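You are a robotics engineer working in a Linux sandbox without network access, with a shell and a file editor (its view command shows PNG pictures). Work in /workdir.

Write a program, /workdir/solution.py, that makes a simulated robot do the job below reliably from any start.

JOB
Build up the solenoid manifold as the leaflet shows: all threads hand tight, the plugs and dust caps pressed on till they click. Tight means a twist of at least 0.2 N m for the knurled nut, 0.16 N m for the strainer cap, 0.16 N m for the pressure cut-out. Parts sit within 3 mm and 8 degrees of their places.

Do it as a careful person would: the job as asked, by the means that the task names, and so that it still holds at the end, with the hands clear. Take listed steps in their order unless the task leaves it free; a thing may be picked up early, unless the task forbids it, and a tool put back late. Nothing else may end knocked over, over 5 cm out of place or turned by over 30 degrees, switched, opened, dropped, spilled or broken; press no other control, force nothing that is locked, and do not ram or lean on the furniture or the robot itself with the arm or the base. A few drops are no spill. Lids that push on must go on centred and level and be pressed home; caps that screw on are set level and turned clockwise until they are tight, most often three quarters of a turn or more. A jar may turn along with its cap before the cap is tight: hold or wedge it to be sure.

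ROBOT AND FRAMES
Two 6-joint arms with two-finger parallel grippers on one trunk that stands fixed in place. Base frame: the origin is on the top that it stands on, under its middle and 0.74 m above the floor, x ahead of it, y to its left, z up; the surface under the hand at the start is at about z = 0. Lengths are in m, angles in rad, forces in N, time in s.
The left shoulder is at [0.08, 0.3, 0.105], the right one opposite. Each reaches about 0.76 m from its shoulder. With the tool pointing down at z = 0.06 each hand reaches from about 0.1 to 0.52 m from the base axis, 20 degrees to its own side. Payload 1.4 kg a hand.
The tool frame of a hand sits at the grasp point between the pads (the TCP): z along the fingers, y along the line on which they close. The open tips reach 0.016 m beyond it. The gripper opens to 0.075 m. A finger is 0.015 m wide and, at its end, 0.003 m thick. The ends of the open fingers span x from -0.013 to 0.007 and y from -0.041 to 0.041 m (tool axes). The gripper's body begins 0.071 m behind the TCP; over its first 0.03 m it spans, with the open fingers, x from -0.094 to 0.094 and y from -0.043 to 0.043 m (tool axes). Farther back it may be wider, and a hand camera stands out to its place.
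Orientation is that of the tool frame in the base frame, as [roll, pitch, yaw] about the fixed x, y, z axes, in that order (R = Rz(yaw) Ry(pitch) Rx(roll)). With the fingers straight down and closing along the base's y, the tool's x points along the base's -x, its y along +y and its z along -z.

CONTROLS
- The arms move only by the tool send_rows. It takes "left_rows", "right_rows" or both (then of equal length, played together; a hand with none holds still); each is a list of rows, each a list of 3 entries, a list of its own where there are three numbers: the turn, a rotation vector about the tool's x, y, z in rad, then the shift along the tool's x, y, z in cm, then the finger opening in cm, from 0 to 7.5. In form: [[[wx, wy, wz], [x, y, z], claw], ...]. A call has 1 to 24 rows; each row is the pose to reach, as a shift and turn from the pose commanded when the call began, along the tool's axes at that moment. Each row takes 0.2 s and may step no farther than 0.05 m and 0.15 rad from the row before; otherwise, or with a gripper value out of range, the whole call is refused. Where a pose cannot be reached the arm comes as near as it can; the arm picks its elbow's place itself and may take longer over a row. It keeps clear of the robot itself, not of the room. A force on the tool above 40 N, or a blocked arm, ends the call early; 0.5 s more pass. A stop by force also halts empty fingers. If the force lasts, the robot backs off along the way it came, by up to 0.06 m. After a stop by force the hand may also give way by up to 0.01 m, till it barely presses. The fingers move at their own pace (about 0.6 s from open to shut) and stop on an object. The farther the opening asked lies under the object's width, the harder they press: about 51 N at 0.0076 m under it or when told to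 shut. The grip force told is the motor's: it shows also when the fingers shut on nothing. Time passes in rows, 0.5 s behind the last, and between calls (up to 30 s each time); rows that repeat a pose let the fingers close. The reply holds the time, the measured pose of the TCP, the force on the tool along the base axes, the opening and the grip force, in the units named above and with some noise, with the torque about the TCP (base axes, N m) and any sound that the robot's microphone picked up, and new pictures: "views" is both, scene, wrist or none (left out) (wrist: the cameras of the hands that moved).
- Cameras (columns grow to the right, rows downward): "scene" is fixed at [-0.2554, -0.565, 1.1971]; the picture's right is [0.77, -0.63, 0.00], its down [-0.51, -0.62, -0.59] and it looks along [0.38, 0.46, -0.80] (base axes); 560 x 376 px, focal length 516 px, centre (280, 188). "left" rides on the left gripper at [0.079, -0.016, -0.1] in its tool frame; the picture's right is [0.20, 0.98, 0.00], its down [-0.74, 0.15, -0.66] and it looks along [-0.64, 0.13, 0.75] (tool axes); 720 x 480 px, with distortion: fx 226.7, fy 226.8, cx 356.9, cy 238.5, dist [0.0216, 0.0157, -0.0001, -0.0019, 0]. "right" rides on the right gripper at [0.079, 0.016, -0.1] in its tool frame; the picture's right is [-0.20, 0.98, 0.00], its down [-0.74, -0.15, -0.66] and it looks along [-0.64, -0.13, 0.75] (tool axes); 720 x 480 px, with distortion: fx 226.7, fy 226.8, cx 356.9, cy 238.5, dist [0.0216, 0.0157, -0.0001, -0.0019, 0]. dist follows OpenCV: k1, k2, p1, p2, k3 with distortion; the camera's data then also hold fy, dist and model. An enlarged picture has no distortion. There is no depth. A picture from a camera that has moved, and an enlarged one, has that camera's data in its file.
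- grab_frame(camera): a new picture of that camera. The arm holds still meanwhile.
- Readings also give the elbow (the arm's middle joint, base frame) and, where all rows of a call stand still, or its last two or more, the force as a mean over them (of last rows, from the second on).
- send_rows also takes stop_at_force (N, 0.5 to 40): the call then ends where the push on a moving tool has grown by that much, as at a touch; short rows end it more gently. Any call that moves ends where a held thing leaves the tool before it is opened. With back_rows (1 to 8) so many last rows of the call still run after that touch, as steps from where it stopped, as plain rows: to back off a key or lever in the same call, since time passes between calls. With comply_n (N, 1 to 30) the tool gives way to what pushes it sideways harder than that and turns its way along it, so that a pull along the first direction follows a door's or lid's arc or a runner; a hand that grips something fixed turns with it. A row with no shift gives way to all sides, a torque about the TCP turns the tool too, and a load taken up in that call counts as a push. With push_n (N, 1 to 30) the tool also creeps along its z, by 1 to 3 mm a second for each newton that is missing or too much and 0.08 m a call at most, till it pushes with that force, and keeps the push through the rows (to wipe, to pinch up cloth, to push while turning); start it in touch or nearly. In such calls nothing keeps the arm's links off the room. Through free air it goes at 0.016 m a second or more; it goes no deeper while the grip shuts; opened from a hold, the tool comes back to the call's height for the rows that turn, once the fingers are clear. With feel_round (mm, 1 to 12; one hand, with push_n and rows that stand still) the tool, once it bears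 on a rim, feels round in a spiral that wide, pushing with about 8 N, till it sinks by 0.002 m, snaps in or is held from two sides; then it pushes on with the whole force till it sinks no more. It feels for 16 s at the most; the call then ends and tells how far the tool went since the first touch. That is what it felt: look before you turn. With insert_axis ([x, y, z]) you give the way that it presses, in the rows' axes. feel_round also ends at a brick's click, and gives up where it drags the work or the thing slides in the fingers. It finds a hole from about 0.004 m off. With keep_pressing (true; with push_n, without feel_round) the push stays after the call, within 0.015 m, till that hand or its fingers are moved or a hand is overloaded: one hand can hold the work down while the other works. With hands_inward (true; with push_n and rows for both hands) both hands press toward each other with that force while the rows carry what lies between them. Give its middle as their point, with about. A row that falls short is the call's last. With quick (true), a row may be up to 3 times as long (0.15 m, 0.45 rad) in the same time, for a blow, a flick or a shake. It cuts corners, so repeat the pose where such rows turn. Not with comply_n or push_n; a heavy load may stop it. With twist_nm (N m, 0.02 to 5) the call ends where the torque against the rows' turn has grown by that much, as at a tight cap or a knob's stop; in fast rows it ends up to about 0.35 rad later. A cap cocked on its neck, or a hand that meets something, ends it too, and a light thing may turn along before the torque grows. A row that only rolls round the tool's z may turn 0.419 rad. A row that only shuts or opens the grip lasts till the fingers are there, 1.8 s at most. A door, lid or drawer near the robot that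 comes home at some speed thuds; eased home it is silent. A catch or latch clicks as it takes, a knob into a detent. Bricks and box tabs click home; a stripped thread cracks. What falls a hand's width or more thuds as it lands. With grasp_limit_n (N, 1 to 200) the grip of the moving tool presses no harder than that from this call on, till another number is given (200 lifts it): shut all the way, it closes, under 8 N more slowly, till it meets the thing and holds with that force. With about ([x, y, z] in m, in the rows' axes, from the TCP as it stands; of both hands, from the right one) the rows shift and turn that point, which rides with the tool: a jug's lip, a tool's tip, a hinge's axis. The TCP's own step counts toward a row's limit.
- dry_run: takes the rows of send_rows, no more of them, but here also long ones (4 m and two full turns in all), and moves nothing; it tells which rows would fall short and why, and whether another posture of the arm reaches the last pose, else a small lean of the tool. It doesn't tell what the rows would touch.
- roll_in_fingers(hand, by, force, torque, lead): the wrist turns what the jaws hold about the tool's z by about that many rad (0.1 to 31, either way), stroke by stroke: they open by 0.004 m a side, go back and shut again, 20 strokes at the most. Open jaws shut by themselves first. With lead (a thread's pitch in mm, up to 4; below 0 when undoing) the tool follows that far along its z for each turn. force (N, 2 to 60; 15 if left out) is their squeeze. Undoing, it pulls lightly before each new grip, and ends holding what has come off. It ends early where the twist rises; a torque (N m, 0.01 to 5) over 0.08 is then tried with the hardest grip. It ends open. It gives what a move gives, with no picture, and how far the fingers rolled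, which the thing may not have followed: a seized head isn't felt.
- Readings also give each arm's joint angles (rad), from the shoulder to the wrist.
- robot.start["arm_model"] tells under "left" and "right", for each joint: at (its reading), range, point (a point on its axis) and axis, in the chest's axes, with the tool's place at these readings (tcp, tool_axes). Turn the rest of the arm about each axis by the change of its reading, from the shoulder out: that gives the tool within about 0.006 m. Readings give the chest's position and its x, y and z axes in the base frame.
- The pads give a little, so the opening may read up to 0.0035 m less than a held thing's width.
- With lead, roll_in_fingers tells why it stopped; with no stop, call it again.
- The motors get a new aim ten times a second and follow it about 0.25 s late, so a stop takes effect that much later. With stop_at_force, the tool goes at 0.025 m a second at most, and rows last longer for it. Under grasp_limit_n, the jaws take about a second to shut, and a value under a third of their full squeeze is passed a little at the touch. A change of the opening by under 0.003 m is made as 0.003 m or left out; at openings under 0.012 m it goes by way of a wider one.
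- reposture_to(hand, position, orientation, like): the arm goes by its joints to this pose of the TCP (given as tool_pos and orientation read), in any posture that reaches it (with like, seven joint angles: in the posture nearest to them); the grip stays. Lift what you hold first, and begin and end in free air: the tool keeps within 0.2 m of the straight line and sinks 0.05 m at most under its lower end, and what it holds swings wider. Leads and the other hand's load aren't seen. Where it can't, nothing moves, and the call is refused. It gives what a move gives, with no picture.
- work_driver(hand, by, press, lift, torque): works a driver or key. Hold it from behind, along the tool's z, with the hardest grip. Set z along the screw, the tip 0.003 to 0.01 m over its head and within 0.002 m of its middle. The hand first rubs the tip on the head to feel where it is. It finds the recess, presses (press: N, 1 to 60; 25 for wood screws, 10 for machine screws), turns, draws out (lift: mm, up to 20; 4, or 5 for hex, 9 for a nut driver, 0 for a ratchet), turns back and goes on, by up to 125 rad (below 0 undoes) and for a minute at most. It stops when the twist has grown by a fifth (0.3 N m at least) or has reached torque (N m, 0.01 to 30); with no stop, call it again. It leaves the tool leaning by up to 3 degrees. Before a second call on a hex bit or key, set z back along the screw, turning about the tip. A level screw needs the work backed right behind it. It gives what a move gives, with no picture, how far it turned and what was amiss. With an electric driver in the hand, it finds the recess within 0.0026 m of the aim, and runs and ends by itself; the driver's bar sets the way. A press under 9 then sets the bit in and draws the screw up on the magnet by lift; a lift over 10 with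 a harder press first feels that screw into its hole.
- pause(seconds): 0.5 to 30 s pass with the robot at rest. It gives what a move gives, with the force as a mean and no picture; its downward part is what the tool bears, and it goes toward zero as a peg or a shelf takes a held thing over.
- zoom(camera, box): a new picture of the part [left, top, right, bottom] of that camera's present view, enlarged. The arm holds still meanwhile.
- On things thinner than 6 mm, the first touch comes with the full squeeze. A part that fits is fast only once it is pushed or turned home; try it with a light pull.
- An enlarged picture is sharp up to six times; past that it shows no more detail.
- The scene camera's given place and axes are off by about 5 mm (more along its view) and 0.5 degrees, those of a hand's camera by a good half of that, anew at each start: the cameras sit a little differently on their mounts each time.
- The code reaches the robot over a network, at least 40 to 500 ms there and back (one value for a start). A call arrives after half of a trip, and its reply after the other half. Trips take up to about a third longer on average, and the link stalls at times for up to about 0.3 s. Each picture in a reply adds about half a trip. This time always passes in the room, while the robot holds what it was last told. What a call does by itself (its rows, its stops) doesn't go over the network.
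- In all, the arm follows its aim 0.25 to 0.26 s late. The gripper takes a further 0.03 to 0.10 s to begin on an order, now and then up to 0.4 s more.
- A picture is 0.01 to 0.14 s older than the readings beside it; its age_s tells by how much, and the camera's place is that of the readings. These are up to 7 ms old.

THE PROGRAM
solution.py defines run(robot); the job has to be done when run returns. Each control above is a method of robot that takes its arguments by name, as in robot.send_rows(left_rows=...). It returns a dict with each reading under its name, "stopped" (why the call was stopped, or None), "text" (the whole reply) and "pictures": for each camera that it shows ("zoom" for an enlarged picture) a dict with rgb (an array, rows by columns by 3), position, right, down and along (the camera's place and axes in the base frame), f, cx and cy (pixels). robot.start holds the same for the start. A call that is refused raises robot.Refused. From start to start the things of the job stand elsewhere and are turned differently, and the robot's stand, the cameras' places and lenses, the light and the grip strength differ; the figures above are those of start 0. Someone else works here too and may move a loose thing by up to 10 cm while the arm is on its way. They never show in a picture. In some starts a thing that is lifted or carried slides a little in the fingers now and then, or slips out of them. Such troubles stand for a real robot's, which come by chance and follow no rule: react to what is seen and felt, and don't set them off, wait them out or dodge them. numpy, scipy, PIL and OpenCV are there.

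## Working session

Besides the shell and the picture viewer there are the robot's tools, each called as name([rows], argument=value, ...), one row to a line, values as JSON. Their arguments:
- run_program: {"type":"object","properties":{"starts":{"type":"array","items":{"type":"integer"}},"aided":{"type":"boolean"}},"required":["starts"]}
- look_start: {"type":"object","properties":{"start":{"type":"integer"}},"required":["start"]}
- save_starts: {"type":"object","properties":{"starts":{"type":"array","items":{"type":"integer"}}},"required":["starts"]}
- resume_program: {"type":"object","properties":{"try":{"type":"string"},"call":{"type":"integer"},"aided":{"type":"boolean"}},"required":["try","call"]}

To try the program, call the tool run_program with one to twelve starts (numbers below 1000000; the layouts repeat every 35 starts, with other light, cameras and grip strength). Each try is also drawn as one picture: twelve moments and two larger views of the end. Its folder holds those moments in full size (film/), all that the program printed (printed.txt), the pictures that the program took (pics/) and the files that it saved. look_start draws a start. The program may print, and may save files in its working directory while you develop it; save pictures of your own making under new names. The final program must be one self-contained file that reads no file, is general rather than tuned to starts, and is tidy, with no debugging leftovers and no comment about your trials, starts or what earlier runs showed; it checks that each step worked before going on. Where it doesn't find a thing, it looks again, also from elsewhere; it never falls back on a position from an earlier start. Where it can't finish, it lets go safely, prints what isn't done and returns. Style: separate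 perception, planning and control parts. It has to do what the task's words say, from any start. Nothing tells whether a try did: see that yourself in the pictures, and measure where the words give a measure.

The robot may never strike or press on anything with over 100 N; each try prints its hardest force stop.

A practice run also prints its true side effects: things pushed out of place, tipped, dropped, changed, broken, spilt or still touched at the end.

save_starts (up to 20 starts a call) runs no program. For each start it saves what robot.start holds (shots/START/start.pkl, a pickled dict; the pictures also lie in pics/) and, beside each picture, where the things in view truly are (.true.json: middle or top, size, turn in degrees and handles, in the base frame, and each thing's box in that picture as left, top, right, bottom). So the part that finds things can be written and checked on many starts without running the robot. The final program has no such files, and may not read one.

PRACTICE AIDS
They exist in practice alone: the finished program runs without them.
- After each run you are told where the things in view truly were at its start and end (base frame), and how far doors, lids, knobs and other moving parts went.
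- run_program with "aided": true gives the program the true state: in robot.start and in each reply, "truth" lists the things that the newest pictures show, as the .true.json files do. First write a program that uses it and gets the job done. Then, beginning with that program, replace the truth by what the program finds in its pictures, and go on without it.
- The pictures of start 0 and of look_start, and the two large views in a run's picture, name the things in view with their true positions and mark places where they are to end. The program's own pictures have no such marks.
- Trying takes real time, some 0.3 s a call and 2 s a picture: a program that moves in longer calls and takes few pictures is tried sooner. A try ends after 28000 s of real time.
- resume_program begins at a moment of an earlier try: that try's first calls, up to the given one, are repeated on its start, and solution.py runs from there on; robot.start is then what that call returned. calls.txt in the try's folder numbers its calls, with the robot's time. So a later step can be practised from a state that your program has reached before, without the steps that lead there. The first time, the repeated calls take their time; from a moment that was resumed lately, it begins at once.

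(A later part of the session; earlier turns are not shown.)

```bash
cd /workdir && cat src/f_world.py && cat dev/show.py dev/rl.py dev/mk.py; grep -n "zoom\|grab" runs/037_start40/calls.txt | awk -F'[ :]' '{print}' | sed -n 1,5p
```

```text
# =====================================================================================================================
# Perception: what is known of the bench, and how pictures add to it
# =====================================================================================================================

SIDES = ("left", "right")
KINDS = list(dict.fromkeys(step.kind for step in STEPS))


def other_side(side):
    return SIDES[side == "left"]


class Thing:
    """Something with a pose in the belief, relative to its parent: "bench", "manifold", a hand, or None if unknown.

    A part on the manifold knows the step that put it there, and one in a hand the grasp with which it was taken."""

    def __init__(self, shape, kind=None):
        self.shape, self.kind, self.parent = shape, kind, None
        self.last_place = self.step = self.grasp = None


class World:
    """The robot's state and all things, as far as they have been found."""

    def __init__(self, start):
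        self.belief = Belief()
        self.models = {side: ArmModel(self.belief, side, start) for side in SIDES}
        self.joints, self.gaps = {}, {}
        self.read(start)
        self.scene_camera = View(start["pictures"]["scene"]).camera
        self.belief.put("scene", self.scene_camera, spread_of(np.array([5, 5, 10]) * MM, 0.5 * DEG, self.scene_camera))
        self.manifold, self.leaflet = Thing(MANIFOLD), Thing(LEAFLET)
        self.parts = [Thing(step.kind.shape, step.kind) for step in STEPS]

    def read(self, reply):
        for side in SIDES:
            self.joints[side] = self.models[side].chain.joints_at(tool_reading(reply, side))
            self.gaps[side] = reply[side + "_grip_width"]

    def origin(self, parent):
        if parent in SIDES:
            return self.models[parent].tool(self.joints[parent])
        return self.pose(self.manifold) if parent == "manifold" else Uncertain(np.eye(4))

    def pose(self, thing):
        return self.origin(thing.parent) @ self.belief.pose(thing)

    def frame(self, thing):
        return self.pose(thing).frame

    def middle(self, thing):
        return apply(self.frame(thing), thing.shape.middle)

    def put(self, thing, parent, frame, spread, step=None):
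        """Says where a thing is, relative to its parent."""
        thing.parent, thing.step = parent, step
        self.belief.put(thing, frame, spread)

    def attach(self, part, hold):
        """Notes that a hand has gripped a part; the pads centre and square it."""
        deviation = self.origin(hold.side).inverse() @ self.pose(part) @ Uncertain(hold.spin @ hold.grasp.frame)
        free = np.array([1, 0, 1, 0, 1, 0])
        held = Uncertain(nudged(np.eye(4), free * difference(deviation.frame, np.eye(4))),
                         free[:, None] * deviation.slope) @ Uncertain(inv(hold.grasp.frame))
        part.parent, part.step, part.grasp = hold.side, None, hold.grasp
        self.belief.put(part, held.frame, grip_spread(held.frame, 0.7 * MM, 2 * DEG), held.slope)

    def sits_as(self, part, grasp, leeway=1.0):
        """Whether a held part sits in the hand much as a grasp has it."""
        return (separation(self.belief.values[part], inv(grasp.frame)) / (3.5 * MM, 5 * DEG) < leeway).all()

    def mount(self, part, step, doubt, tilt=1):
        """Notes that a part is on a step's seat, with doubts about its height (m) and its tilt (degrees)."""
        spread = spread_of([0.6 * MM, 0.6 * MM, doubt], np.array([tilt, tilt, 0.3 if part.kind.turned else 3]) * DEG,
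                           about=4 * MM * Z)
        self.put(part, "manifold", self.seat_on_manifold(step, step.seat), spread, step)

    def lose(self, part):
        part.last_place, part.parent, part.step = self.middle(part) * (1, 1, 0), None, None

    def held(self, side):
        return next((part for part in self.parts if part.parent == side), None)

    def mounted(self, step):
        return next((part for part in self.parts if part.step is step), None)

    def missing(self):
        return [part for part in self.parts if part.parent is None]

    def loose(self, place, within=np.inf):
        """The parts that lie on the bench within a distance of a place, the nearest first."""
        apart = {part: np.linalg.norm((self.middle(part) - place)[:2]) for part in self.parts if part.parent == "bench"}
        return sorted((part for part in apart if apart[part] < within), key=apart.get)

    def seat_on_manifold(self, step, height):
        """The pose on the manifold of a part that is over its seat with its foot at a height (mm)."""
        base = np.eye(4)
        if step.base and self.mounted(step.base):
            coil = self.belief.values[self.mounted(step.base)]
            base = pose(coil[:3, 3] * (1, 1, 0), heading(coil[:, 0]) * Z)
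        elif step.base:
            base = self.seat_on_manifold(step.base, 0)
        return base @ pose(np.array([*step.place, height]) * MM)

    def seat(self, step, height):
        return self.frame(self.manifold) @ self.seat_on_manifold(step, height)

    def standing(self, without=None):
        """The robot's parts that never move, without one side's pedestal if asked."""
        return [Body(MAST, np.eye(4)), *[Body(FOOT_PLATE, model.foot) for model in self.models.values()],
                *[Body(PEDESTAL, model.foot) for side, model in self.models.items() if side != without]]

    def arm_bodies(self, side, joints=None):
        model = self.models[side]
        links, tools = model.links((self.joints[side] if joints is None else joints)[None])
        return [*[Body(shape, links[0, link]) for link, shape in LIMB_SHAPES.items()], Body(HAND, tools[0]),
                Body(finger_shape(round(self.gaps[side] / MM, 1)), tools[0])]

    def bodies(self, without=None):
        """How everything but the arms looks."""
        bodies = [Body(thing.shape, self.frame(thing)) for thing in (self.manifold, self.leaflet, *self.parts)
                  if thing.parent and thing is not without]
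        if self.manifold.parent:
            bodies += [Body(shape, self.frame(self.manifold)) for shape in (HOLDER, BACKGROUND, FLOOR)]
        return bodies + self.standing()

    def hulls(self, side=None, without=None):
        """The room that the parts take up, without what one hand holds."""
        return [Body(part.kind.hull, self.frame(part)) for part in self.parts
                if part.parent not in (None, side) and part is not without]

    def fixtures(self):
        """The room that the manifold and what stands round it take up."""
        if not self.manifold.parent:
            return [Body(UNEXPLORED, np.eye(4))]
        frame = self.frame(self.manifold)
        leaflet = (LEAFLET_HULL, self.frame(self.leaflet)) if self.leaflet.parent else (LEAFLET_ROOM, frame @ LEAFLET_PLACE)
        return [Body(*leaflet), *[Body(shape, frame) for shape in (MANIFOLD, HOLDER, BACKGROUND)]]

    def obstacles(self, side, without=None, parked=False):
        """What an arm has to keep clear of, with the other arm where it is or where it parks."""
        return [*self.hulls(side, without), *self.fixtures(), *self.standing(side),
                *self.arm_bodies(other_side(side), PARKED if parked else None)]

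    def tool_doubt(self, side):
        """The standard deviation (m) of where a hand is among the things."""
        tool = self.pose(self.manifold).inverse() @ self.origin(side) if self.manifold.parent else self.origin(side)
        return np.sqrt(np.trace(self.belief.spread(tool)[:3, :3]))


def model_error(view, frame, shape):
    """The covariance of the error that an imperfect model leaves in a fit: mostly along the line of sight."""
    offset = apply(frame, shape.middle) - frame[:3, 3]
    sight = frame[:3, 3] + offset - view.eye
    share, turn = (0.008, 0.8 * DEG) if shape.radius < 0.06 else (0.0015, 0.08 * DEG)
    across = 0.1 * MM + 0.2 / view.scale(view.eye + sight)
    return spread_of([across, across, across + share * np.linalg.norm(sight)], turn,
                     pose(turn=turn_between(Z, unit(sight))), offset)


def resting_spread(frame, kind, shift=30 * MM, turn=20 * DEG, flat=True):
    """The covariance of the pose of a part that rests on a level surface, or leans on something if not flat."""
    rise, tilt = (0.3 * MM, 0.3 * DEG) if flat else (2 * MM, 14 * DEG)
    turns = [tilt, tilt, turn]
    if kind.turned:
        turns[2 if abs(frame[2, 2]) > 0.7 else 0] = 0.3 * DEG
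    return spread_of([shift, shift, rise], turns, pose(turn=heading(frame[:, 2]) * Z), frame[:3, :3] @ kind.hull.middle)


def grip_spread(frame, shift, turn):
    """The covariance of the pose of a part in the hand, which can slide and swivel between the pads."""
    return spread_of([shift, 0.15 * MM, shift], [0.5 * DEG, turn, 0.5 * DEG], about=TIP / 2 * Z - frame[:3, 3])


def resting_frames(kind, place, rests, pace=15):
    """The poses in which a part can rest at a place."""
    return [pose(place, yaw * DEG * Z) @ rest for rest in rests
            for yaw in ([0] if kind.turned and abs(rest[2, 2]) > 0.99 else range(0, 360, pace))]


class Eyes:
    """Takes pictures and brings what they show into the belief."""

    def __init__(self, robot, world):
        self.robot, self.world, self.belief = robot, world, world.belief
        self.lenses = {name: View(picture) for name, picture in robot.start["pictures"].items()}

    def camera(self, name, joints=None):
        if name == "scene":
            return self.belief.pose("scene")
        return self.world.models[name].camera(self.world.joints[name] if joints is None else joints)

    def take(self, name, point=None, span=None):
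        """A picture from a camera: all that it sees, or a span (m) about a point."""
        lens = self.lenses[name]
        lens.camera, centre, size = self.camera(name).frame, lens.size / 2, lens.size * 1.0
        if point is not None:
            size *= np.clip(span * lens.scale(point) / size[0], 1 / 6, 1)
            centre = np.clip(lens.project(point), size / 2, lens.size - size / 2)
        return self.zoom(name, centre - size / 2, centre + size / 2)

    def tiles(self, name, count):
        """Enlarged pictures, count by count, that cover all that a camera sees."""
        size = self.lenses[name].size / count
        return [self.zoom(name, size * cell, size * cell + size) for cell in itertools.product(range(count), repeat=2)]

    def zoom(self, name, low, high):
        reply = self.robot.zoom(camera=name, box=[round(float(edge), 3) for edge in (*low, *high)])
        return self.adopt(name, reply["pictures"]["zoom"])

    def adopt(self, name, picture):
        view = View(picture)
        view.name, view.joints = name, None
        if name == "scene":
            view.aim = inv(self.world.scene_camera) @ view.camera
        else:
            model = self.world.models[name]
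            view.joints = self.world.joints[name]
            view.aim = inv(model.chain.forward(view.joints) @ model.mount) @ view.camera
            model.forget(view.joints)
        self.refresh(view)
        view.weigh_wood(self.world.bodies(), self.lenses[name].wood)
        self.lenses[name].wood = 0.7 * self.lenses[name].wood + 0.3 * view.wood
        return view

    def viewpoint(self, view):
        return self.camera(view.name, view.joints) @ Uncertain(view.aim)

    def refresh(self, view):
        view.camera = self.viewpoint(view).frame
        view.robot = [body for side in SIDES for body in self.world.arm_bodies(side)
                      if side != view.name or body.shape not in (HAND, LIMB_SHAPES[4])]
        if view.name in SIDES:
            view.robot.append(Body(PALM, self.world.origin(view.name).frame))

    def expectation(self, view, locate):
        """A function that gives a pose as it would appear if the view's camera were where it is now thought to be."""
        camera = Uncertain(view.camera)
        return lambda: camera @ (self.viewpoint(view).inverse() @ locate())

    def doubt(self, view, thing):
        """How far (m) from its expected place a thing may appear."""
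        spread = self.belief.spread(self.expectation(view, lambda: self.world.pose(thing))())
        return 3 * np.sqrt(np.trace(spread[:3, :3]))

    def measure(self, view, shape, locate, others, least, starts=(None,), retries=0):
        """Fits a shape to the view near the pose that locate() gives, and takes that in if it fits well enough."""
        self.refresh(view)
        predict = self.expectation(view, locate)
        body = Body(shape, predict().frame)
        floor = model_error(view, body.frame, shape)
        spread = self.belief.spread(predict()) + floor
        reach = np.clip(2.5 * np.sqrt(np.trace(spread[:3, :3])) * view.scale(body.middle), 6, 50)
        best = best_fit(view, body, others, spread, reach, least + 0.1, starts, retries)
        step = difference(best.frame, body.frame)
        surprise = step @ np.linalg.solve(spread, step)
        self.note(view, shape, best, step, surprise)
        if best.quality < least or best.count < 30 or surprise > 40:
            return False
        soften = np.linalg.inv(np.eye(6) + best.information @ floor)
        self.belief.observe(predict, best.frame, soften @ best.information, soften @ np.linalg.solve(spread, step))
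        self.refresh(view)
        return True

    def note(self, *what):
        pass

    def measure_thing(self, view, thing, least=0.4, **options):
        return self.measure(view, thing.shape, lambda: self.world.pose(thing), self.world.bodies(thing), least, **options)

    def measure_fingers(self, view):
        """Learns how a hand's camera sits from the fingers in its picture."""
        shape, side = finger_shape(round(self.world.gaps[view.name] / MM, 1)), view.name
        self.refresh(view)
        return self.measure(view, shape, lambda: self.world.origin(side), [], 0.45, retries=5)

    def find_manifold(self, view):
        """Looks for the manifold anywhere that it can stand before the robot."""
        matches = []
        for y in (-0.2, 0, 0.2):
            frames = [pose((0.35, y, 0), yaw * DEG * Z) for yaw in range(-120, -59, 5)]
            if view.inside(view.project(frames[0][:3, 3]), -40):
                matches += match(view, MANIFOLD, frames, self.world.bodies(), 0.13)[:2]
        for found in sorted(matches, key=lambda found: -found.gain)[:3]:
            self.world.put(self.world.manifold, "bench", found.frame, spread_of([0.03, 0.03, 0], [0, 0, 6 * DEG]))
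            if self.measure_thing(view, self.world.manifold, 0.45, starts=[None, found.frame], retries=4):
                return True
            self.world.manifold.parent = None
        return False

    def find_leaflet(self, view):
        world = self.world
        world.put(world.leaflet, "manifold", LEAFLET_PLACE, spread_of([60 * MM, 15 * MM, 4 * MM], [DEG, 0, 3 * DEG]))
        frame = world.frame(world.leaflet)
        starts = [frame @ pose((x * MM, y * MM, 0)) for x in range(-90, 91, 30) for y in (-10, 10)]
        if not self.measure_thing(view, world.leaflet, 0.5, starts=starts):
            world.leaflet.parent = None
        return world.leaflet.parent is not None
import sys
exec(open('/workdir/dev/rl.py').read())
ims=[]; runs={}
for a in sys.argv[3:]:
    s,ns=a.split(':'); r=runs.setdefault(s,None) or Run('/workdir/runs/%s_start%s'%(sys.argv[1],s)); runs[s]=r
    for n in ns.split(','):
        im=r.rgb(int(n)).copy(); cv2.putText(im,s+':'+n,(5,30),0,1,(0,255,255),2); ims.append(im)
cols=int(sys.argv[2]); mont(ims,'/workdir/pics/a.png',cols,min(720,1500//cols))
exec(open('/workdir/dev/lib2.py').read())
from PIL import Image
class Run:
    def __init__(s,d):
        s.d=d=glob.glob('/workdir/runs/'+d+'*')[0] if not os.path.isdir(d) else d
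        s.rec=pickle.load(open(d+'/rec.pkl','rb')); s.calls=s.rec['calls']; s.fits=s.rec['fits']
        z=sorted(glob.glob(d+'/pics/*_zoom.png'),key=lambda f:int(os.path.basename(f).split('_')[0])); n=[i+1 for i,c in enumerate(s.calls) if c[0]=='zoom']
        s.files=dict(zip(n,z)); assert not z or len(n)<=len(z),(len(n),len(z))
    def rgb(s,n): return np.array(Image.open(s.files[n]).convert('RGB'))
    def pic(s,n): return dict(s.calls[n-1][3]['zoom'],rgb=s.rgb(n))
    def view(s,f):
        v=View(s.pic(f['call'])); v.camera=f['camera']; v.wood=f['wood']; return v
    def sheet(s,ns,out,cols=3,w=480):
        ims=[]
        for n in ns:
            im=s.rgb(n).copy(); cv2.putText(im,str(n),(5,30),0,1,(0,255,255),2); ims.append(im)
        mont(ims,out,cols,w)
SHAPES={k.name:k.shape for k in KINDS}; SHAPES.update(manifold=MANIFOLD,leaflet=LEAFLET)
exec(open('/workdir/dev/rl.py').read())
KB={k.name:k for k in KINDS}
def world_from(R,snap):
    w=World(R.rec['start'])
    w.joints.update(snap.get('all_joints') or snap['joints']); w.gaps.update(snap['gaps'])
    for k,v in snap['values'].items(): w.belief.values[k]=v.copy()
    w.belief.covariance*=0.003
    tiny=spread_of(1*MM,0.5*DEG)
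    for name,parent,f in snap['things']:
        t=w.manifold if name=='manifold' else w.leaflet if name=='leaflet' else next(p for p in w.missing() if p.kind.name==name)
        w.put(t,parent,inv(w.origin(parent).frame)@f,tiny)
        if parent in SIDES: t.grasp=t.kind.grasps[0]
        if parent=='manifold' and t.kind:
            t.step=min((s for s in STEPS if s.kind is t.kind),key=lambda s:np.linalg.norm(w.seat(s,s.seat)[:3,3]-f[:3,3]))
    return w
def view_from(R,snap,w=None):
    w=w or world_from(R,snap); v=R.view(snap); v.name=snap['name']
    v.robot=[b for side in SIDES for b in w.arm_bodies(side) if side!=v.name or b.shape not in (HAND,LIMB_SHAPES[4])]
    if v.name in SIDES: v.robot.append(Body(PALM,w.origin(v.name).frame))
    return w,v
def snap_at(R,call): return next(s for s in R.rec['snaps'] if s['call']==call)
def hold_s(h): return "%s(%.3f %.3f) t%d o%.0f c%.1f" % (h.side[0], *h.tool[:2, 3], np.arccos(-h.tool[2, 2].clip(-1, 1)) / DEG * np.sign(h.tool[2, 0]), (h.opening - h.grasp.width) * 500, h.cost) + (" s%.1f" % h.stroke if h.stroke else "")
PAL={WOOD:(200,165,110),DARK:(30,30,30),SLATE:(80,80,90),LIGHT:(215,215,215),STEEL:(150,150,150),BRASS:(190,150,40),COPPER:(200,110,60),RED:(200,30,30),GREEN:(30,130,60),BLUE:(40,60,200),ANY:(120,60,140)}
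def draw(bodies,centre,span=0.25,n=360,eye=None):
    """a ray-cast picture of bodies, from above unless an eye is given"""
    centre=np.asarray(centre,float); eye=centre+np.array([-1e-3,0,1.5]) if eye is None else np.asarray(eye,float)
    a=unit(centre-eye); r=unit(np.cross(a,Z)); d=np.cross(a,r); g=np.linspace(-span/2,span/2,n)
    rays=unit((centre+g[None,:,None]*r+g[:,None,None]*d-eye).reshape(-1,3)); dep=np.full(len(rays),np.inf); im=np.full((len(rays),3),235.)*(1,0.9,0.75)
    for b in bodies:
        F=inv(b.frame); e=apply(F,eye); rr=rays@F[:3,:3].T
        for s in b.shape.solids:
            k,t,f=s.hit(e,rr); m=t<dep[k]; k,t,f=k[m],t[m],f[m]; dep[k]=t
            im[k]=np.array(PAL[s.colour])*(0.65+0.35*np.abs((s.normals[f]@b.frame[:3,:3].T)@unit(np.array([-.4,.3,.8]))))[:,None]
    im=im.reshape(n,n,3); D=np.minimum(dep,9).reshape(n,n); edge=(np.abs(np.diff(D,axis=0,prepend=D[:1]))>0.004)|(np.abs(np.diff(D,axis=1,prepend=D[:,:1]))>0.004); im[edge]*=0.4
    return im.astype(np.uint8)
def stage_world(d,stage='inspected'):
    R=Run(d); return world_from(R,pickle.load(open(R.d+'/stages.pkl','rb'))[stage])
def why(w,p,step=None,top=6):
    """for the hopeful holds at the part's place (or seat): what is nearest"""
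    r=Router(w,p)
    if step: r.add([seat_station(w,step)])
    st=r.stations[-1]; rows=[]
    names={id(MANIFOLD):'manifold',id(HOLDER):'holder',id(LEAFLET_HULL):'leaflet',id(MAST):'mast',id(PEDESTAL):'pedestal',id(FOOT_PLATE):'foot',**{id(k.hull):k.name for k in KINDS}}
    for arm in range(2):
        sp=r.spaces[arm]; tools,costs=r.hopeful_costs(st,arm,np.arange(len(r.grasps)))
        for g,s in np.argwhere(np.isfinite(costs)):
            J=sp.model.inverse(np.array([shifted(tools[g,s],h*Z) for h in np.linspace(0,st.lift,5)]))[0]; op=r.grasps[g].width+6*MM
            ab,ap=sp.distances(J,op,False,0.012); rows.append((min(ap.min(),0.02),arm,g,s,ab.min(),J,op,tools[g,s]))
    rows.sort(key=lambda x:-x[0]); print(p.kind.name,(w.middle(p)/MM).round(),'hopeful',len(rows))
    for ap,arm,g,s,ab,J,op,t in rows[:top]:
        sp=r.spaces[arm]; O=sp.obstacles; res=[]
        for b in [None]+O:
            sp.obstacles=[b] if b else []; d=sp.distances(J,op,False,0.012)[1]; res.append((d.min(),names.get(id(b.shape),'arm') if b else 'self',int(d.argmin())))
        sp.obstacles=O; best=min(res,key=lambda x:x[0]+(x[1]!='self')*1e-6)
        print('  ',SIDES[arm][0],'w%.0f'%(r.grasps[g].width/MM),'tilt %.0f'%(np.arccos(-t[2,2])/DEG*np.sign(t[2,0])),'J',J[0].round(2),'apart %.1f above %.1f'%(ap/MM,ab/MM),best[1:])
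    return rows
def part_at(w,p): return w.loose(np.r_[p,0]*MM)[0]
3:3 6.5 s zoom
5:5 10.7 s zoom
7:7 16.8 s zoom
10:10 23.6 s zoom
13:13 33.7 s zoom
```

```bash
cd /workdir && awk '$2>505 && $2<610' runs/037_start40/calls.txt | grep -v "send_rows$" | cut -c1-140 | tr '\n' ';'; awk '$2>505 && $2<546' runs/037_start40/calls.txt | cut -c1-100 | tr '\n' ';'
```

```text
363 508.3 s zoom;364 508.7 s zoom;367 511.3 s zoom;368 511.7 s zoom;371 514.7 s zoom;374 518.6 s zoom;389 543.8 s zoom;391 548.2 s zoom;393 551.6 s zoom;395 555.5 s zoom;396 555.8 s zoom;397 557.7 s zoom;398 558.3 s zoom;399 558.5 s zoom;400 559.0 s zoom;401 559.3 s zoom;403 562.2 s zoom;404 562.3 s zoom;405 562.5 s zoom;406 562.6 s zoom;407 562.7 s zoom;408 563.0 s zoom;409 563.1 s zoom;410 563.2 s zoom;411 563.4 s zoom;412 563.7 s zoom;413 567.1 s zoom;414 570.6 s zoom;415 571.4 s zoom;416 571.6 s zoom;418 574.4 s zoom;419 574.6 s zoom;421 578.0 s zoom;422 578.2 s zoom;423 578.4 s zoom;424 580.0 s zoom;425 580.5 s zoom;428 587.5 s zoom;429 587.8 s zoom;430 588.3 s zoom;431 591.1 s zoom;432 593.3 s zoom;435 601.9 s zoom;436 602.1 s zoom;438 605.9 s zoom;439 606.1 s zoom;440 606.9 s zoom;441 609.2 s zoom;361 505.2 s send_rows;362 508.2 s send_rows;363 508.3 s zoom;364 508.7 s zoom;365 510.0 s send_rows;366 511.3 s send_rows;367 511.3 s zoom;368 511.7 s zoom;369 513.4 s send_rows;370 514.6 s send_rows;371 514.7 s zoom;372 516.5 s send_rows;373 518.5 s send_rows;374 518.6 s zoom;375 520.2 s send_rows;376 521.4 s send_rows;377 522.6 s send_rows;378 523.8 s send_rows;379 525.0 s send_rows;380 527.2 s send_rows;381 529.7 s send_rows;382 532.3 s send_rows;383 533.9 s send_rows;384 537.5 s send_rows;385 538.9 s send_rows;386 540.6 s send_rows;387 541.9 s send_rows;388 543.7 s send_rows;389 543.8 s zoom;
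```

```bash
cd /workdir && cat dev/logging_layer.py dev/ov.py; sed -n 1,242p src/b_models.py | grep -n -i "ring\|post" 
```

```text
# ---- development logging ----
import pickle, time, traceback, builtins, os
np.set_printoptions(precision=4, suppress=True, linewidth=200)
_LOG = open("log.txt", "w", buffering=1)
_REC, _FITS, _SNAPS, _SIGHTS = [], [], [], []
def say(*a): _LOG.write(" ".join(str(x) for x in a) + "\n")
def print(*a, **k): say("##", *a); builtins.print(*a, **k)
def mmdeg(d): return " ".join("%.1f" % a for a in np.r_[d[:3] / MM, d[3:] / DEG])
def name_of(shape):
    return next((k.name for k in KINDS if k.shape is shape), "manifold" if shape is MANIFOLD else "leaflet" if shape is LEAFLET else "fingers")
class Spy:
    def __init__(s, robot): s.r, s.start, s.n, s.clock, s.truth = robot, robot.start, 0, 0, []
    def __getattr__(s, name):
        f = getattr(s.r, name)
        if name == "Refused": return f
        def call(**kw):
            r = f(**kw); s.n += 1; s.clock = r.get("clock", s.clock)
            _REC.append((name, kw, {k: v for k, v in r.items() if k != "pictures"},
                         {c: {k: v for k, v in p.items() if k != "rgb"} for c, p in (r.get("pictures") or {}).items()}))
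            if r.get("truth"): s.truth = r["truth"].get("things", []) if isinstance(r["truth"], dict) else r["truth"]
            side = "left" if "left_rows" in kw or kw.get("hand") == "left" else "right"
            if name not in ("zoom", "grab_frame", "dry_run"):
                extra = [l for l in r["text"].split("\n") if l.strip() and not l.lstrip().startswith(("left_", "right_", "clock", "chest", "left joints", "right joints", "stopped"))]
                say("[%d %.0fs]" % (s.n, s.clock), name[:4], side[0], len(kw.get(side + "_rows", [])), {k: v for k, v in kw.items() if "rows" not in k} or "",
                    "gap %.1f" % (r[side + "_grip_width"] * 1000), "g", r[side + "_finger_force"], "F", r[side + "_contact_force"], "T", r[side + "_torque"], (r["stopped"] or "")[:90], " / ".join(extra)[:300])
            else: say("[%d]" % s.n, name, kw.get("camera"))
            return r
        return call
def snapshot(world):
    return dict(joints=dict(world.joints), gaps=dict(world.gaps), values={k: v.copy() for k, v in world.belief.values.items() if not isinstance(k, Thing)},
        things=[(name_of(t.shape), t.parent, world.frame(t)) for t in (world.manifold, world.leaflet, *world.parts) if t.parent])
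def _note(self, view, shape, best, step, surprise):
    say("    fit", view.name, name_of(shape), "q%.2f n%d s%.1f |" % (best.quality, best.count, surprise), mmdeg(step))
    _FITS.append(dict(call=view.call, camera=view.camera, wood=view.wood, shape=name_of(shape), frame=best.frame, quality=best.quality, count=best.count, surprise=surprise, name=view.name, step=step,
        information=best.information, **{**snapshot(self.world), "all_joints": dict(self.world.joints), "joints": view.joints}))
Eyes.note = _note
def _wrap(cls, name, before=None, after=None):
    f = getattr(cls, name)
    def g(self, *a, **k):
        if before: before(self, *a, **k)
        t = time.process_time(); r = f(self, *a, **k)
        if after: after(self, r, time.process_time() - t, *a, **k)
        return r
    setattr(cls, name, g)
def _adopted(self, view, t, *a, **k):
    view.call = self.robot.n; _SNAPS.append(dict(call=view.call, name=view.name, camera=view.camera, wood=view.wood, **snapshot(self.world)))
_wrap(Eyes, "adopt", after=_adopted)
def _identified(self, f, t, view, place, *a, **k):
    say("    cand", view.call, (place[:2] * 1000).round(), f.kind.name, "up", f.frame[2, :3].round() + 0, "m%.0f q%.2f %s cpu %.1f" % (f.merit, f.quality, "" if f.flat else "LEAN", t))
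    _SIGHTS.append(dict(call=view.call, place=place, kind=f.kind.name, frame=f.frame, merit=f.merit, quality=f.quality, flat=f.flat))
_wrap(Finder, "identify", after=_identified)
_presence = presence
def presence(view, body, others):
    p = _presence(view, body, others); say("    presence", name_of(body.shape), "%.2f" % p); return p
_wrap(Arm, "glide", after=lambda self, r, t, tool, *a, **k: say("    miss", mmdeg(difference(self.tool, tool))))
_wrap(Arm, "travel", after=lambda self, r, t, goal, *a, **k: say("    arrive", ((self.joints - goal) * 1000).round(), "cpu %.1f" % t))
def _hold(h): return "%s(%.3f %.3f) t%d o%.0f c%.1f" % (h.side[0], *h.tool[:2, 3], np.arccos(-h.tool[2, 2].clip(-1, 1)) / DEG * np.sign(h.tool[2, 0]), (h.opening - h.grasp.width) * 500, h.cost) + (" s%.1f" % h.stroke if h.stroke else "")
_wrap(Router, "plan", after=lambda self, H, t, *a, **k: say("  plan", self.kind.name, "cpu %.1f" % t, " | ".join(map(_hold, H))))
for _c, _n in [(Scout, "inspect"), (Scout, "looks_seated")] + [(Handler, n) for n in ("grasp", "carry", "set_down", "fit_on", "clear", "make_room")]:
    _wrap(_c, _n, before=lambda self, *a, _n=_n, **k: (lambda part: say("==", _n, part.kind.name, part.parent and (self.world.middle(part) * 1000).round(1), "%.0fs" % self.eyes.robot.clock))(next(x for x in a if isinstance(x, Thing))))
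_wrap(Scout, "search", before=lambda self, *a, **k: say("== search", k, [p.kind.name for p in self.world.missing()]), after=lambda self, r, t, *a, **k: say("== searched; missing", [p.kind.name for p in self.world.missing()]))
def truth_near(robot, point):
    T = [t for t in robot.truth if "centre" in t and np.linalg.norm((np.array(t["centre"]) - point)[:2]) < 0.025 and t["centre"][2] > 0.03]
    return " ; ".join("%s %s y%s t%s %s" % (t["name"], t["centre"], t["yaw"], t["tilt"], t["foot_top_z"]) for t in T[-9:])
def _at(self, tag):
    f = inv(self.world.seat(self.step, 0)) @ self.arm.tool @ self.in_hand
    say("    AT", tag, (f[:3, 3] / MM).round(1), "tilt", (f[:2, 2] / DEG).round(1), "turn %.2f" % self.turn)
for _n in ("hover", "lower", "stir", "press", "stroke", "regrip", "poke"):
    _wrap(Seating, _n, before=(lambda self, *a, **k: _at(self, "caught")) if _n == "stir" else None, after=None if _n == "poke" else lambda self, r, t, *a, _n=_n, **k: _at(self, "%s %s" % (_n, "" if r is None else r)))
def _seated(self, r, t, side, part):
    f = self.world.belief.values[part]
    say("  SEATED", part.kind.name, r, (f[:3, 3] / MM).round(1), (rotvec(f) / DEG).round(1), "sd %.1f" % (np.sqrt(self.world.belief.spread(self.world.belief.pose(part))[2, 2]) / MM), "TRUTH", truth_near(self.robot, self.world.middle(part)))
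_wrap(Scout, "looks_seated", after=_seated)
_wrap(Job, "do", before=lambda self, step: say("#### step", STEPS.index(step) + 1, step.kind.name, "%.0fs" % self.scout.robot.clock), after=lambda self, r, t, step: (say("#### done", step.kind.name, r, "cpu %.0f" % t), dump(self)))
_wrap(Trouble, "__init__", before=lambda self, *a: say("!! TROUBLE", str(a[0])[:100], "<", " < ".join(f.name for f in traceback.extract_stack()[::-1] if f.name not in ("g", "<lambda>"))[:110]))
def dump(job):
    pickle.dump(dict(start=job.scout.robot.start, calls=_REC, fits=_FITS, snaps=_SNAPS, sights=_SIGHTS, end=snapshot(job.world)), open("rec.pkl", "wb"))
def run(robot):
    job = Job(Spy(robot))
    try:
        try: job.build()
        except Trouble as trouble: print(f"Gave up: {trouble}.")
        finally: job.finish()
    except Exception: print(traceback.format_exc()[-700:])
    print("end %.0fs cpu %.0f" % (job.scout.robot.clock, time.process_time())); dump(job)
# ov.py RUN COLS start:call[,call] ... : overlays of the believed things on pictures (after the last fit in that picture)
import sys
exec(open('/workdir/dev/mk.py').read())
ims=[]; runs={}
for a in sys.argv[3:]:
    s,ns=a.split(':'); R=runs.get(s) or Run('/workdir/runs/%s_start%s'%(sys.argv[1],s)); runs[s]=R
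    for n in map(int,ns.split(',')):
        im=R.rgb(n).copy(); last={}
        for f in R.fits:
            if f['call']==n: last[f['shape']]=f
        for k,f in enumerate(last.values()):
            w,v=view_from(R,f); b=Body(SHAPES[f['shape']],f['frame'])
            others=[o for o in w.bodies() if o.shape is not b.shape]
            for p in Outline(v,b,others).pixels: cv2.circle(im,(int(round(p[0])),int(round(p[1]))),1,(0,255,255) if f['shape']=='manifold' else (255,0,255),-1)
        cv2.putText(im,'%s:%d'%(s,n),(5,30),0,1,(0,255,255),2); ims.append(im)
cols=int(sys.argv[2]); mont(ims,'/workdir/pics/a.png',cols,min(720,1500//cols))
77:RING = Kind("seal ring", tube(8, 12, 0, 8, DARK), [rod(11.6, 0, 8, ANY, sides=12)], [Z, X],
106:POSTS = (-72, 0, 72)
111:    """The manifold about the bench under its middle post; x runs from the housing to the nipple, y to the back."""
114:    for x in POSTS:
141:COIL_STEPS = [Step(kind, (x, 0), "slide", 105.5, 56, 56) for kind, x in zip((BLUE_COIL, GREEN_COIL, RED_COIL), POSTS)]
145:         *[Step(RING, (x, 0), "slide", 105.5, 68, 48.1) for x in POSTS], *COIL_STEPS,
146:         *[Step(NUT, (x, 0), "screw", 105.5, 102, 96, 39) for x in POSTS],
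197:# Capsules on each moving link, in the upright posture and about the turntable's axis.
219:        rings = np.array([[(x, side * (gap / 2 + y), z) for x, y in
222:        solids += [Solid(rings[k:k + 2], DARK) for k in range(len(rings) - 1)]
```

```bash
cd /workdir && python3 dev/show.py 037 3 40:371,374,389,391,393,395 && awk '/^\[371\]/,/^\[397\]/' runs/037_start40/log.txt | cut -c1-150
```

```text
[371] zoom left
    fit left manifold q0.64 n1099 s0.4 | -0.2 -0.0 0.0 -0.0 0.1 -0.0
    fit left seal ring q0.61 n147 s0.5 | 0.1 0.1 -0.2 -0.0 -0.2 0.0
[372 516s] send l 4  gap 21.5 g 4.2 F [-0.1, -0.1, 1.0] T [0.0, 0.05, -0.02]  
    miss -0.3 -0.4 -0.4 0.1 0.2 0.2
    AT hover  [  0.3  -0.3 108.1] tilt [0.  0.2] turn -0.00
[373 518s] send l 7  gap 21.5 g 4.2 F [1.1, 0.1, 2.5] T [-0.01, 0.02, 0.0]  
    miss -0.8 -0.9 2.4 -0.2 0.3 0.2
    AT lower  [  1.1  -0.8 100.3] tilt [-0.2  0.2] turn -0.00
[374] zoom left
    fit left manifold q0.60 n1107 s0.5 | 0.1 0.2 -0.1 -0.0 0.0 0.0
    fit left seal ring q0.62 n132 s0.7 | 0.0 -0.1 0.1 -0.5 -0.4 -0.1
[375 520s] send l 3  gap 21.5 g 4.0 F [-1.0, 0.9, 1.3] T [0.06, 0.07, -0.02]  
    miss -0.8 -0.9 0.9 -0.3 0.1 0.2
[376 521s] send l 3  gap 21.5 g 4.8 F [0.2, -0.1, 3.0] T [-0.02, 0.03, 0.02]  
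    miss -0.7 -0.6 0.8 -0.2 0.1 0.0
[377 523s] send l 3  gap 21.5 g 4.1 F [0.5, 0.1, 2.8] T [0.02, 0.07, 0.0]  
    miss -0.6 -0.2 0.9 -0.2 0.1 0.0
[378 524s] send l 3  gap 21.5 g 4.5 F [0.4, -0.3, 3.7] T [-0.01, 0.04, 0.04]  
    miss -0.8 -0.1 0.4 -0.2 -0.0 0.1
[379 525s] send l 3  gap 21.5 g 4.2 F [-1.5, -0.3, 2.3] T [-0.02, 0.04, 0.04]  
    miss -0.8 -0.5 0.5 -0.0 -0.0 -0.1
    AT hover  [  0.7  -0.7 100.1] tilt [-0.  -0.1] turn 0.00
[380 527s] send l 8  gap 24.4 g 6.8 F [-0.7, -0.7, 4.6] T [0.02, -0.06, -0.02]  
    miss 1.5 -0.2 3.9 0.2 -0.5 -0.3
[381 530s] send l 7  gap 24.4 g 4.1 F [-0.4, -0.3, 8.3] T [0.09, -0.01, 0.01]  
    miss 2.1 0.5 10.4 0.2 -1.4 -0.3
    AT caught [-0.9  2.6 85.7] tilt [ 0.4 -1.4] turn 0.00
[382 532s] send l 10  gap 24.4 g 4.1 F [0.4, -0.7, 5.7] T [-0.01, -0.05, 0.0]  
    AT stir  [-1.   2.4 85.4] tilt [ 0.4 -0.6] turn 0.00
[383 534s] send l 5  gap 24.4 g 3.8 F [-0.7, 0.2, 5.3] T [-0.05, -0.14, 0.01]  
    miss 3.6 0.5 5.9 0.3 -0.9 -0.3
    AT caught [-1.1  3.9 81.2] tilt [ 0.4 -0.8] turn 0.00
[384 538s] send l 15  gap 24.4 g 3.1 F [-1.6, 0.4, 4.6] T [-0.07, -0.12, 0.0]  
    AT stir  [-0.8  3.7 80.2] tilt [ 0.3 -0.8] turn 0.01
[385 539s] send l 4  gap 24.4 g 3.1 F [0.8, -0.5, 4.9] T [-0.05, 0.04, 0.03]  
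    miss 3.5 0.5 4.2 0.2 -0.9 -0.4
[386 541s] send l 7  gap 22.9 g 7.5 F [0.3, -0.5, 0.3] T [0.03, 0.01, 0.02] stopped in row 4 (left hand): the held thing left the tool; the commanded 
!! TROUBLE stopped in row 4 (left hand): the held thing left the tool; the commanded pose is now the measured o < send < follow < glide < lower < fit_
[387 542s] send l 1  gap 31.1 g 0.0 F [0.0, -0.1, 0.0] T [0.02, -0.01, 0.03]  
[388 544s] send l 6  gap 31.1 g 0.1 F [-0.9, 0.5, -1.3] T [0.0, -0.01, -0.02]  
    miss -0.5 0.4 -3.1 0.0 0.4 0.1
== looks_seated seal ring [345.7 253.1  52.1] 544s
[389] zoom left
    fit left manifold q0.60 n1417 s3.4 | 0.1 0.6 -0.2 0.1 0.0 0.1
    fit left seal ring q0.07 n174 s1.8 | 0.1 0.4 4.7 0.0 0.0 0.1
    fit left seal ring q0.31 n196 s2.9 | -0.0 -0.3 48.0 -4.4 1.7 -0.0
    presence seal ring -0.79
[390 548s] send l 9 {'grasp_limit_n': 50} gap 74.7 g 0.1 F [2.0, -1.3, 0.1] T [-0.06, 0.0, -0.03]  
    arrive [ -5.   2.  -0. -11.  -6.  -6.] cpu 0.0
[391] zoom left
    fit left manifold q0.63 n1369 s2.5 | 2.1 -0.5 0.0 -0.2 -0.2 -0.2
    fit left seal ring q0.16 n176 s7.7 | -1.0 0.5 9.0 -0.0 0.1 0.2
    fit left seal ring q0.22 n180 s16.3 | -2.7 0.2 48.3 0.5 -3.4 -0.1
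    presence seal ring -0.75
[392 552s] send l 3 {'grasp_limit_n': 50} gap 74.7 g 0.1 F [-1.0, 2.3, -3.8] T [0.0, -0.01, 0.0]  
    arrive [ 2. -5.  6.  4. -2.  5.] cpu 0.0
[393] zoom left
    fit left manifold q0.66 n1338 s0.9 | 0.5 0.3 0.0 0.0 0.0 -0.0
    fit left seal ring q0.16 n172 s5.3 | -0.7 0.6 7.1 -0.1 -0.2 0.1
    fit left seal ring q0.28 n188 s18.9 | -2.3 1.1 47.8 1.7 -4.0 -0.1
    presence seal ring -0.75
!! TROUBLE the seal ring did not stay on its seat < looks_seated < do < _subset < run < <module> < _run_code < _run_module_as_main
== search {} ['seal ring']
[394 556s] send l 6 {'grasp_limit_n': 50} gap 74.7 g 0.0 F [0.8, -1.8, 1.2] T [-0.02, -0.02, 0.01]  
    arrive [  7.   9. -11.  11.  11.   7.] cpu 0.0
[395] zoom left
[396] zoom left
    cand 396 [510. 333.] seal ring up [0. 0. 1.] m104 q0.43  cpu 1.8
[397] zoom left
```

View /workdir/pics/a.png

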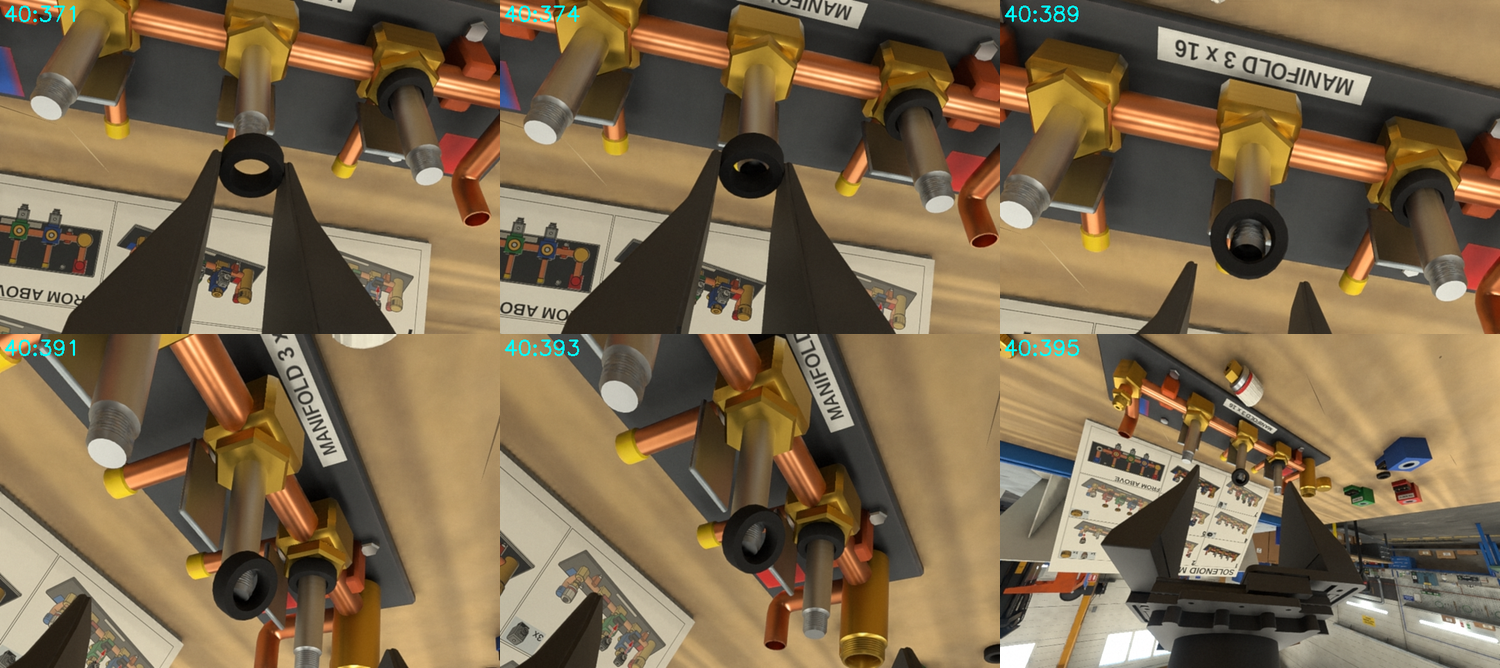

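```bash
cd /workdir && cat src/d_vision.py | sed -n 95,264p
```

```text
            which = near[which[nearer]]
            depth[which], colour[which] = far[nearer], solid.colour
            normal[which] = solid.normals[face[nearer]] @ body.frame[:3, :3].T
    return depth, colour, normal


class Outline:
    """Points along the edges of a body that should show in a view, with the colours on their two sides."""

    def __init__(self, view, body, others, most=600):
        local_eye = apply(inv(body.frame), view.eye)
        ends = np.concatenate([solid.corners[solid.edges[solid.outline(local_eye)]]
                               for solid in body.shape.solids if solid.sharp])
        ends = ends[(apply(inv(view.camera) @ body.frame, ends)[..., 2] > 0.02).all(1)]
        tips = view.project(apply(body.frame, ends))
        seen = ((tips.max(1) > 0) & (tips.min(1) < view.size)).all(1)
        ends, tips = ends[seen], tips[seen]
        lengths = np.linalg.norm(tips[:, 1] - tips[:, 0], axis=1)
        marks = np.arange(1, lengths.sum(), np.clip(lengths.sum() / (4 * most), 3, 8))
        edge = np.searchsorted(np.cumsum(lengths), marks)
        share = (np.cumsum(lengths)[edge] - marks) / lengths[edge]
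        points = ends[edge, 1] + share[:, None] * (ends[edge, 0] - ends[edge, 1])
        pixels = view.project(apply(body.frame, points))
        across = unit(tips[edge, 1] - tips[edge, 0]) @ [[0, 1], [-1, 0]]
        rays = view.rays([pixels, pixels - 1.5 * across, pixels + 1.5 * across])
        depth, colour, normal = (a.reshape(3, len(points), *a.shape[1:])
                                 for a in cast([body, *others, *view.robot], view.eye, rays))
        folded = ((normal[1] * normal[2]).sum(1) < 0.85) & (colour[1] != DARK)
        shown = (view.inside(pixels, 5) & (depth[0] > np.linalg.norm(points - local_eye, axis=1) - 0.6 * MM)
                 & ((colour[1] != colour[2]) | folded))
        self.view, self.points, self.across, self.colours = view, points[shown], across[shown], colour[1:, shown]
        self.pixels, self.weights = pixels[shown], np.where(colour[1] != colour[2], 1, 0.2)[shown]

    def strength(self, shifts):
        """Points by shifts: how much the picture looks like each edge that far from where it is expected."""
        view, across = self.view, self.across[:, None]
        pixels = self.pixels[:, None] + shifts
        before, after = (sum(cv2.remap(view.tone, (pixels + side * across + k * across @ [[0, 1], [-1, 0]])
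                                       .astype(np.float32), None, cv2.INTER_LINEAR, borderMode=cv2.BORDER_REPLICATE)
                             for k in (-0.8, 0.8)) for side in (-1, 1))
        step = (after - before) / ((after + before) / 2 + 50)
        mean = step.mean(2)
        contrast = np.sqrt(mean ** 2 + 3 * ((step - mean[..., None]) ** 2).sum(2))
        suited = [0.25 + 0.75 * view.suits(colour[:, None], pixels + side * across)
                  for colour, side in zip(self.colours, (-2.5, 2.5))]
        return contrast, suited[0] * suited[1]

    def best_shift(self, reach):
        """The shift of the whole outline in the picture that suits it best, and how well."""
        steps = np.linspace(-reach, reach, 2 * int(min(reach / 2, 14)) + 1)
        shifts = np.stack(np.meshgrid(steps, steps), -1).reshape(-1, 2)
        contrast, suited = self.strength(shifts)
        merit = (np.minimum(contrast / 0.15, 1) * suited).mean(0) * (1 - 0.1 * ((shifts / reach) ** 2).sum(1))
        return shifts[merit.argmax()], merit.max()

    def offsets(self, reach):
        """How far across each point the real edge lies, and how sure that is."""
        steps = np.arange(-reach - 1, reach + 2)
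        contrast, suited = self.strength(steps[:, None] * self.across[:, None])
        left, middle, right = contrast[:, :-2], contrast[:, 1:-1], contrast[:, 2:]
        offset = steps[1:-1] + np.clip(0.5 * (right - left) / (2 * middle - right - left + 1e-9), -0.5, 0.5)
        peak = ((middle >= left) & (middle > right)) * suited[:, 1:-1]
        best = (peak * np.minimum(middle, 0.4) ** 0.7 * np.exp(-(offset / reach) ** 2)).argmax(1)
        rows = np.arange(len(best))
        return offset[rows, best], (np.minimum(1, middle / 0.15) * peak)[rows, best]

    def gradient(self, frame):
        """How far each point moves across its edge in the picture for a step of the body's frame."""
        view, world = self.view, apply(frame, self.points)
        local = apply(inv(view.camera), world)
        slope = np.c_[self.across, -(self.across * local[:, :2]).sum(1) / local[:, 2]] * view.f / local[:, 2:]
        slope = slope @ view.camera[:3, :3].T
        return np.c_[slope, np.cross(world - frame[:3, 3], slope)]


# The quality is the share of the expected edges that is seen; the last two tell that for each point on them.
Fit = collections.namedtuple("Fit", "frame quality information count pixels seen")


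def fit(view, body, others, spread, reach, start=None):
    """The pose that suits a body's edges best, given the covariance of its present one and a search width (px)."""
    prior, frame = np.linalg.inv(spread), body.frame if start is None else start
    result = Fit(frame, 0.0, np.zeros((6, 6)), 0, np.zeros((0, 2)), np.zeros(0))
    for width in ([reach, 10] if reach > 12 else [reach] if reach > 6 else []) + [6, 4, 3, 3]:
        outline = Outline(view, Body(body.shape, frame), others)
        if len(outline.points) < 12:
            return result
        if width > 6:
            offset, sure = outline.across @ outline.best_shift(width)[0], np.ones(len(outline.points))
        else:
            offset, sure = outline.offsets(width)
        slope, step = outline.gradient(frame), np.zeros(6)
        worth = min(0.5, 60 / len(offset)) / max(1, width / 3) ** 2
        for _ in range(6):
            weights = worth * sure / (1 + ((offset - slope @ step) / max(1, width / 3) / (1 + 99 * (width > 6))) ** 2) ** 2
            information = slope.T @ (slope * weights[:, None])
            step = np.linalg.solve(information + prior, slope.T @ (weights * offset) - prior @ difference(frame, body.frame))
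        frame = nudged(frame, step)
        seen = sure * (np.abs(offset - slope @ step) < 1.3)
        result = Fit(frame, np.average(seen, weights=outline.weights), information, len(offset), outline.pixels, seen)
    return result


def best_fit(view, body, others, spread, reach, enough, starts=(None,), retries=0):
    """The best of the fits from some starts, and from random ones as long as none is of enough quality."""
    fits = [fit(view, body, others, spread, reach if start is None else 10, start) for start in starts]
    while retries and max(found.quality for found in fits) < enough:
        start = nudged(body.frame, np.linalg.cholesky(spread) @ RANDOM.normal(size=6))
        fits.append(fit(view, body, others, spread, reach, start))
        retries -= 1
    best = max(fits, key=lambda found: found.quality * min(found.count, 60))
    return fit(view, body, others, spread, 6, best.frame)


def evidence(one, other):
    """How much the edges that one fit has and another has not speak for it."""
    own = np.linalg.norm(one.pixels[:, None] - other.pixels, axis=2).min(1, initial=np.inf) > 2.5
    return (one.seen[own] - 0.3).sum() / (one.count + other.count + 1)


Match = collections.namedtuple("Match", "frame gain quality shown")


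def match(view, shape, frames, others, reach):
    """Renders poses of a shape and slides them over the picture by up to reach (m); gives the best of each.

    The gain is the area (square mm) that the shape explains better than the other bodies and the bench do."""
    middle = apply(frames[0], shape.middle)
    cell, half = shape.radius / 17, 21
    slide, pitch = int(reach / cell) + 1, cell * view.scale(middle)
    steps = np.arange(-half - slide, half + slide + 1) * pitch
    pixels = view.project(middle) + np.stack(np.meshgrid(steps, steps), -1)
    depth, behind, _ = cast([*others, *view.robot], view.eye, view.rays(pixels))
    depth, behind = depth.reshape(pixels.shape[:2]), behind.reshape(pixels.shape[:2])
    shown = view.inside(pixels) & (depth > np.linalg.norm(middle - view.eye) - min(shape.radius, 0.03))
    suits = sum(view.suits(slice(None), pixels + pitch * np.array(corner))
                for corner in itertools.product((-0.25, 0.25), repeat=2)) / 4
    square = np.ones((3, 3), np.uint8)
    known = np.max([suits[c] * cv2.dilate(np.uint8(behind == c), square) for c in np.unique(behind)], axis=0)
    rays = view.rays(pixels[slide:-slide, slide:-slide])
    drawn = np.array([cast([Body(shape, frame)], view.eye, rays, blank=-1)[1] for frame in frames])
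    inner = drawn >= 0
    rim = np.array([cv2.dilate(np.uint8(mask).reshape(2 * half + 1, -1), square, iterations=3).ravel()
                    for mask in inner]) & ~inner

    def total(values, masks):
        windows = np.lib.stride_tricks.sliding_window_view(np.float32(values * shown), (2 * half + 1,) * 2)
        return windows.reshape(-1, masks.shape[1]) @ np.float32(masks.T)

    agreed = sum(total(suits[c], drawn == c) for c in np.unique(drawn[inner]))
    area, stray = total(1, inner), total(1 - known, rim)
    gain = (agreed - total(known, inner) - 0.5 * stray) * (cell / MM) ** 2
    quality = np.minimum(agreed / (area + 1), 1 - stray / (total(1, rim) + 1))
    matches = []
    for k, best in enumerate(gain.argmax(0)):
        centre = apply(frames[k], shape.middle)
        shift = (np.array(divmod(best, 2 * slide + 1))[::-1] - slide) * pitch
        moved = shifted(frames[k], view.on_plane(view.project(centre) + shift, centre[2])[0] - centre)
        matches.append(Match(moved, gain[best, k], quality[best, k], area[best, k] / (inner[k].sum() + 1)))
    return sorted(matches, key=lambda found: -found.gain)


def presence(view, body, others):
    """From -1 to 1: how much better the picture's colours suit the scene with a body than without it."""
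    steps = np.linspace(-1, 1, 41) * body.shape.radius * view.scale(body.middle)
    pixels = view.project(body.middle) + np.stack(np.meshgrid(steps, steps), -1).reshape(-1, 2)
    pixels = pixels[view.inside(pixels)]
    there, gone = (cast([*bodies, *others, *view.robot], view.eye, view.rays(pixels))[1] for bodies in ([body], []))
    telling = (there != gone) & (there != ANY) & (gone != ANY)
    return (view.suits(there, pixels) - view.suits(gone, pixels))[telling].sum() / (telling.sum() + 60)
```

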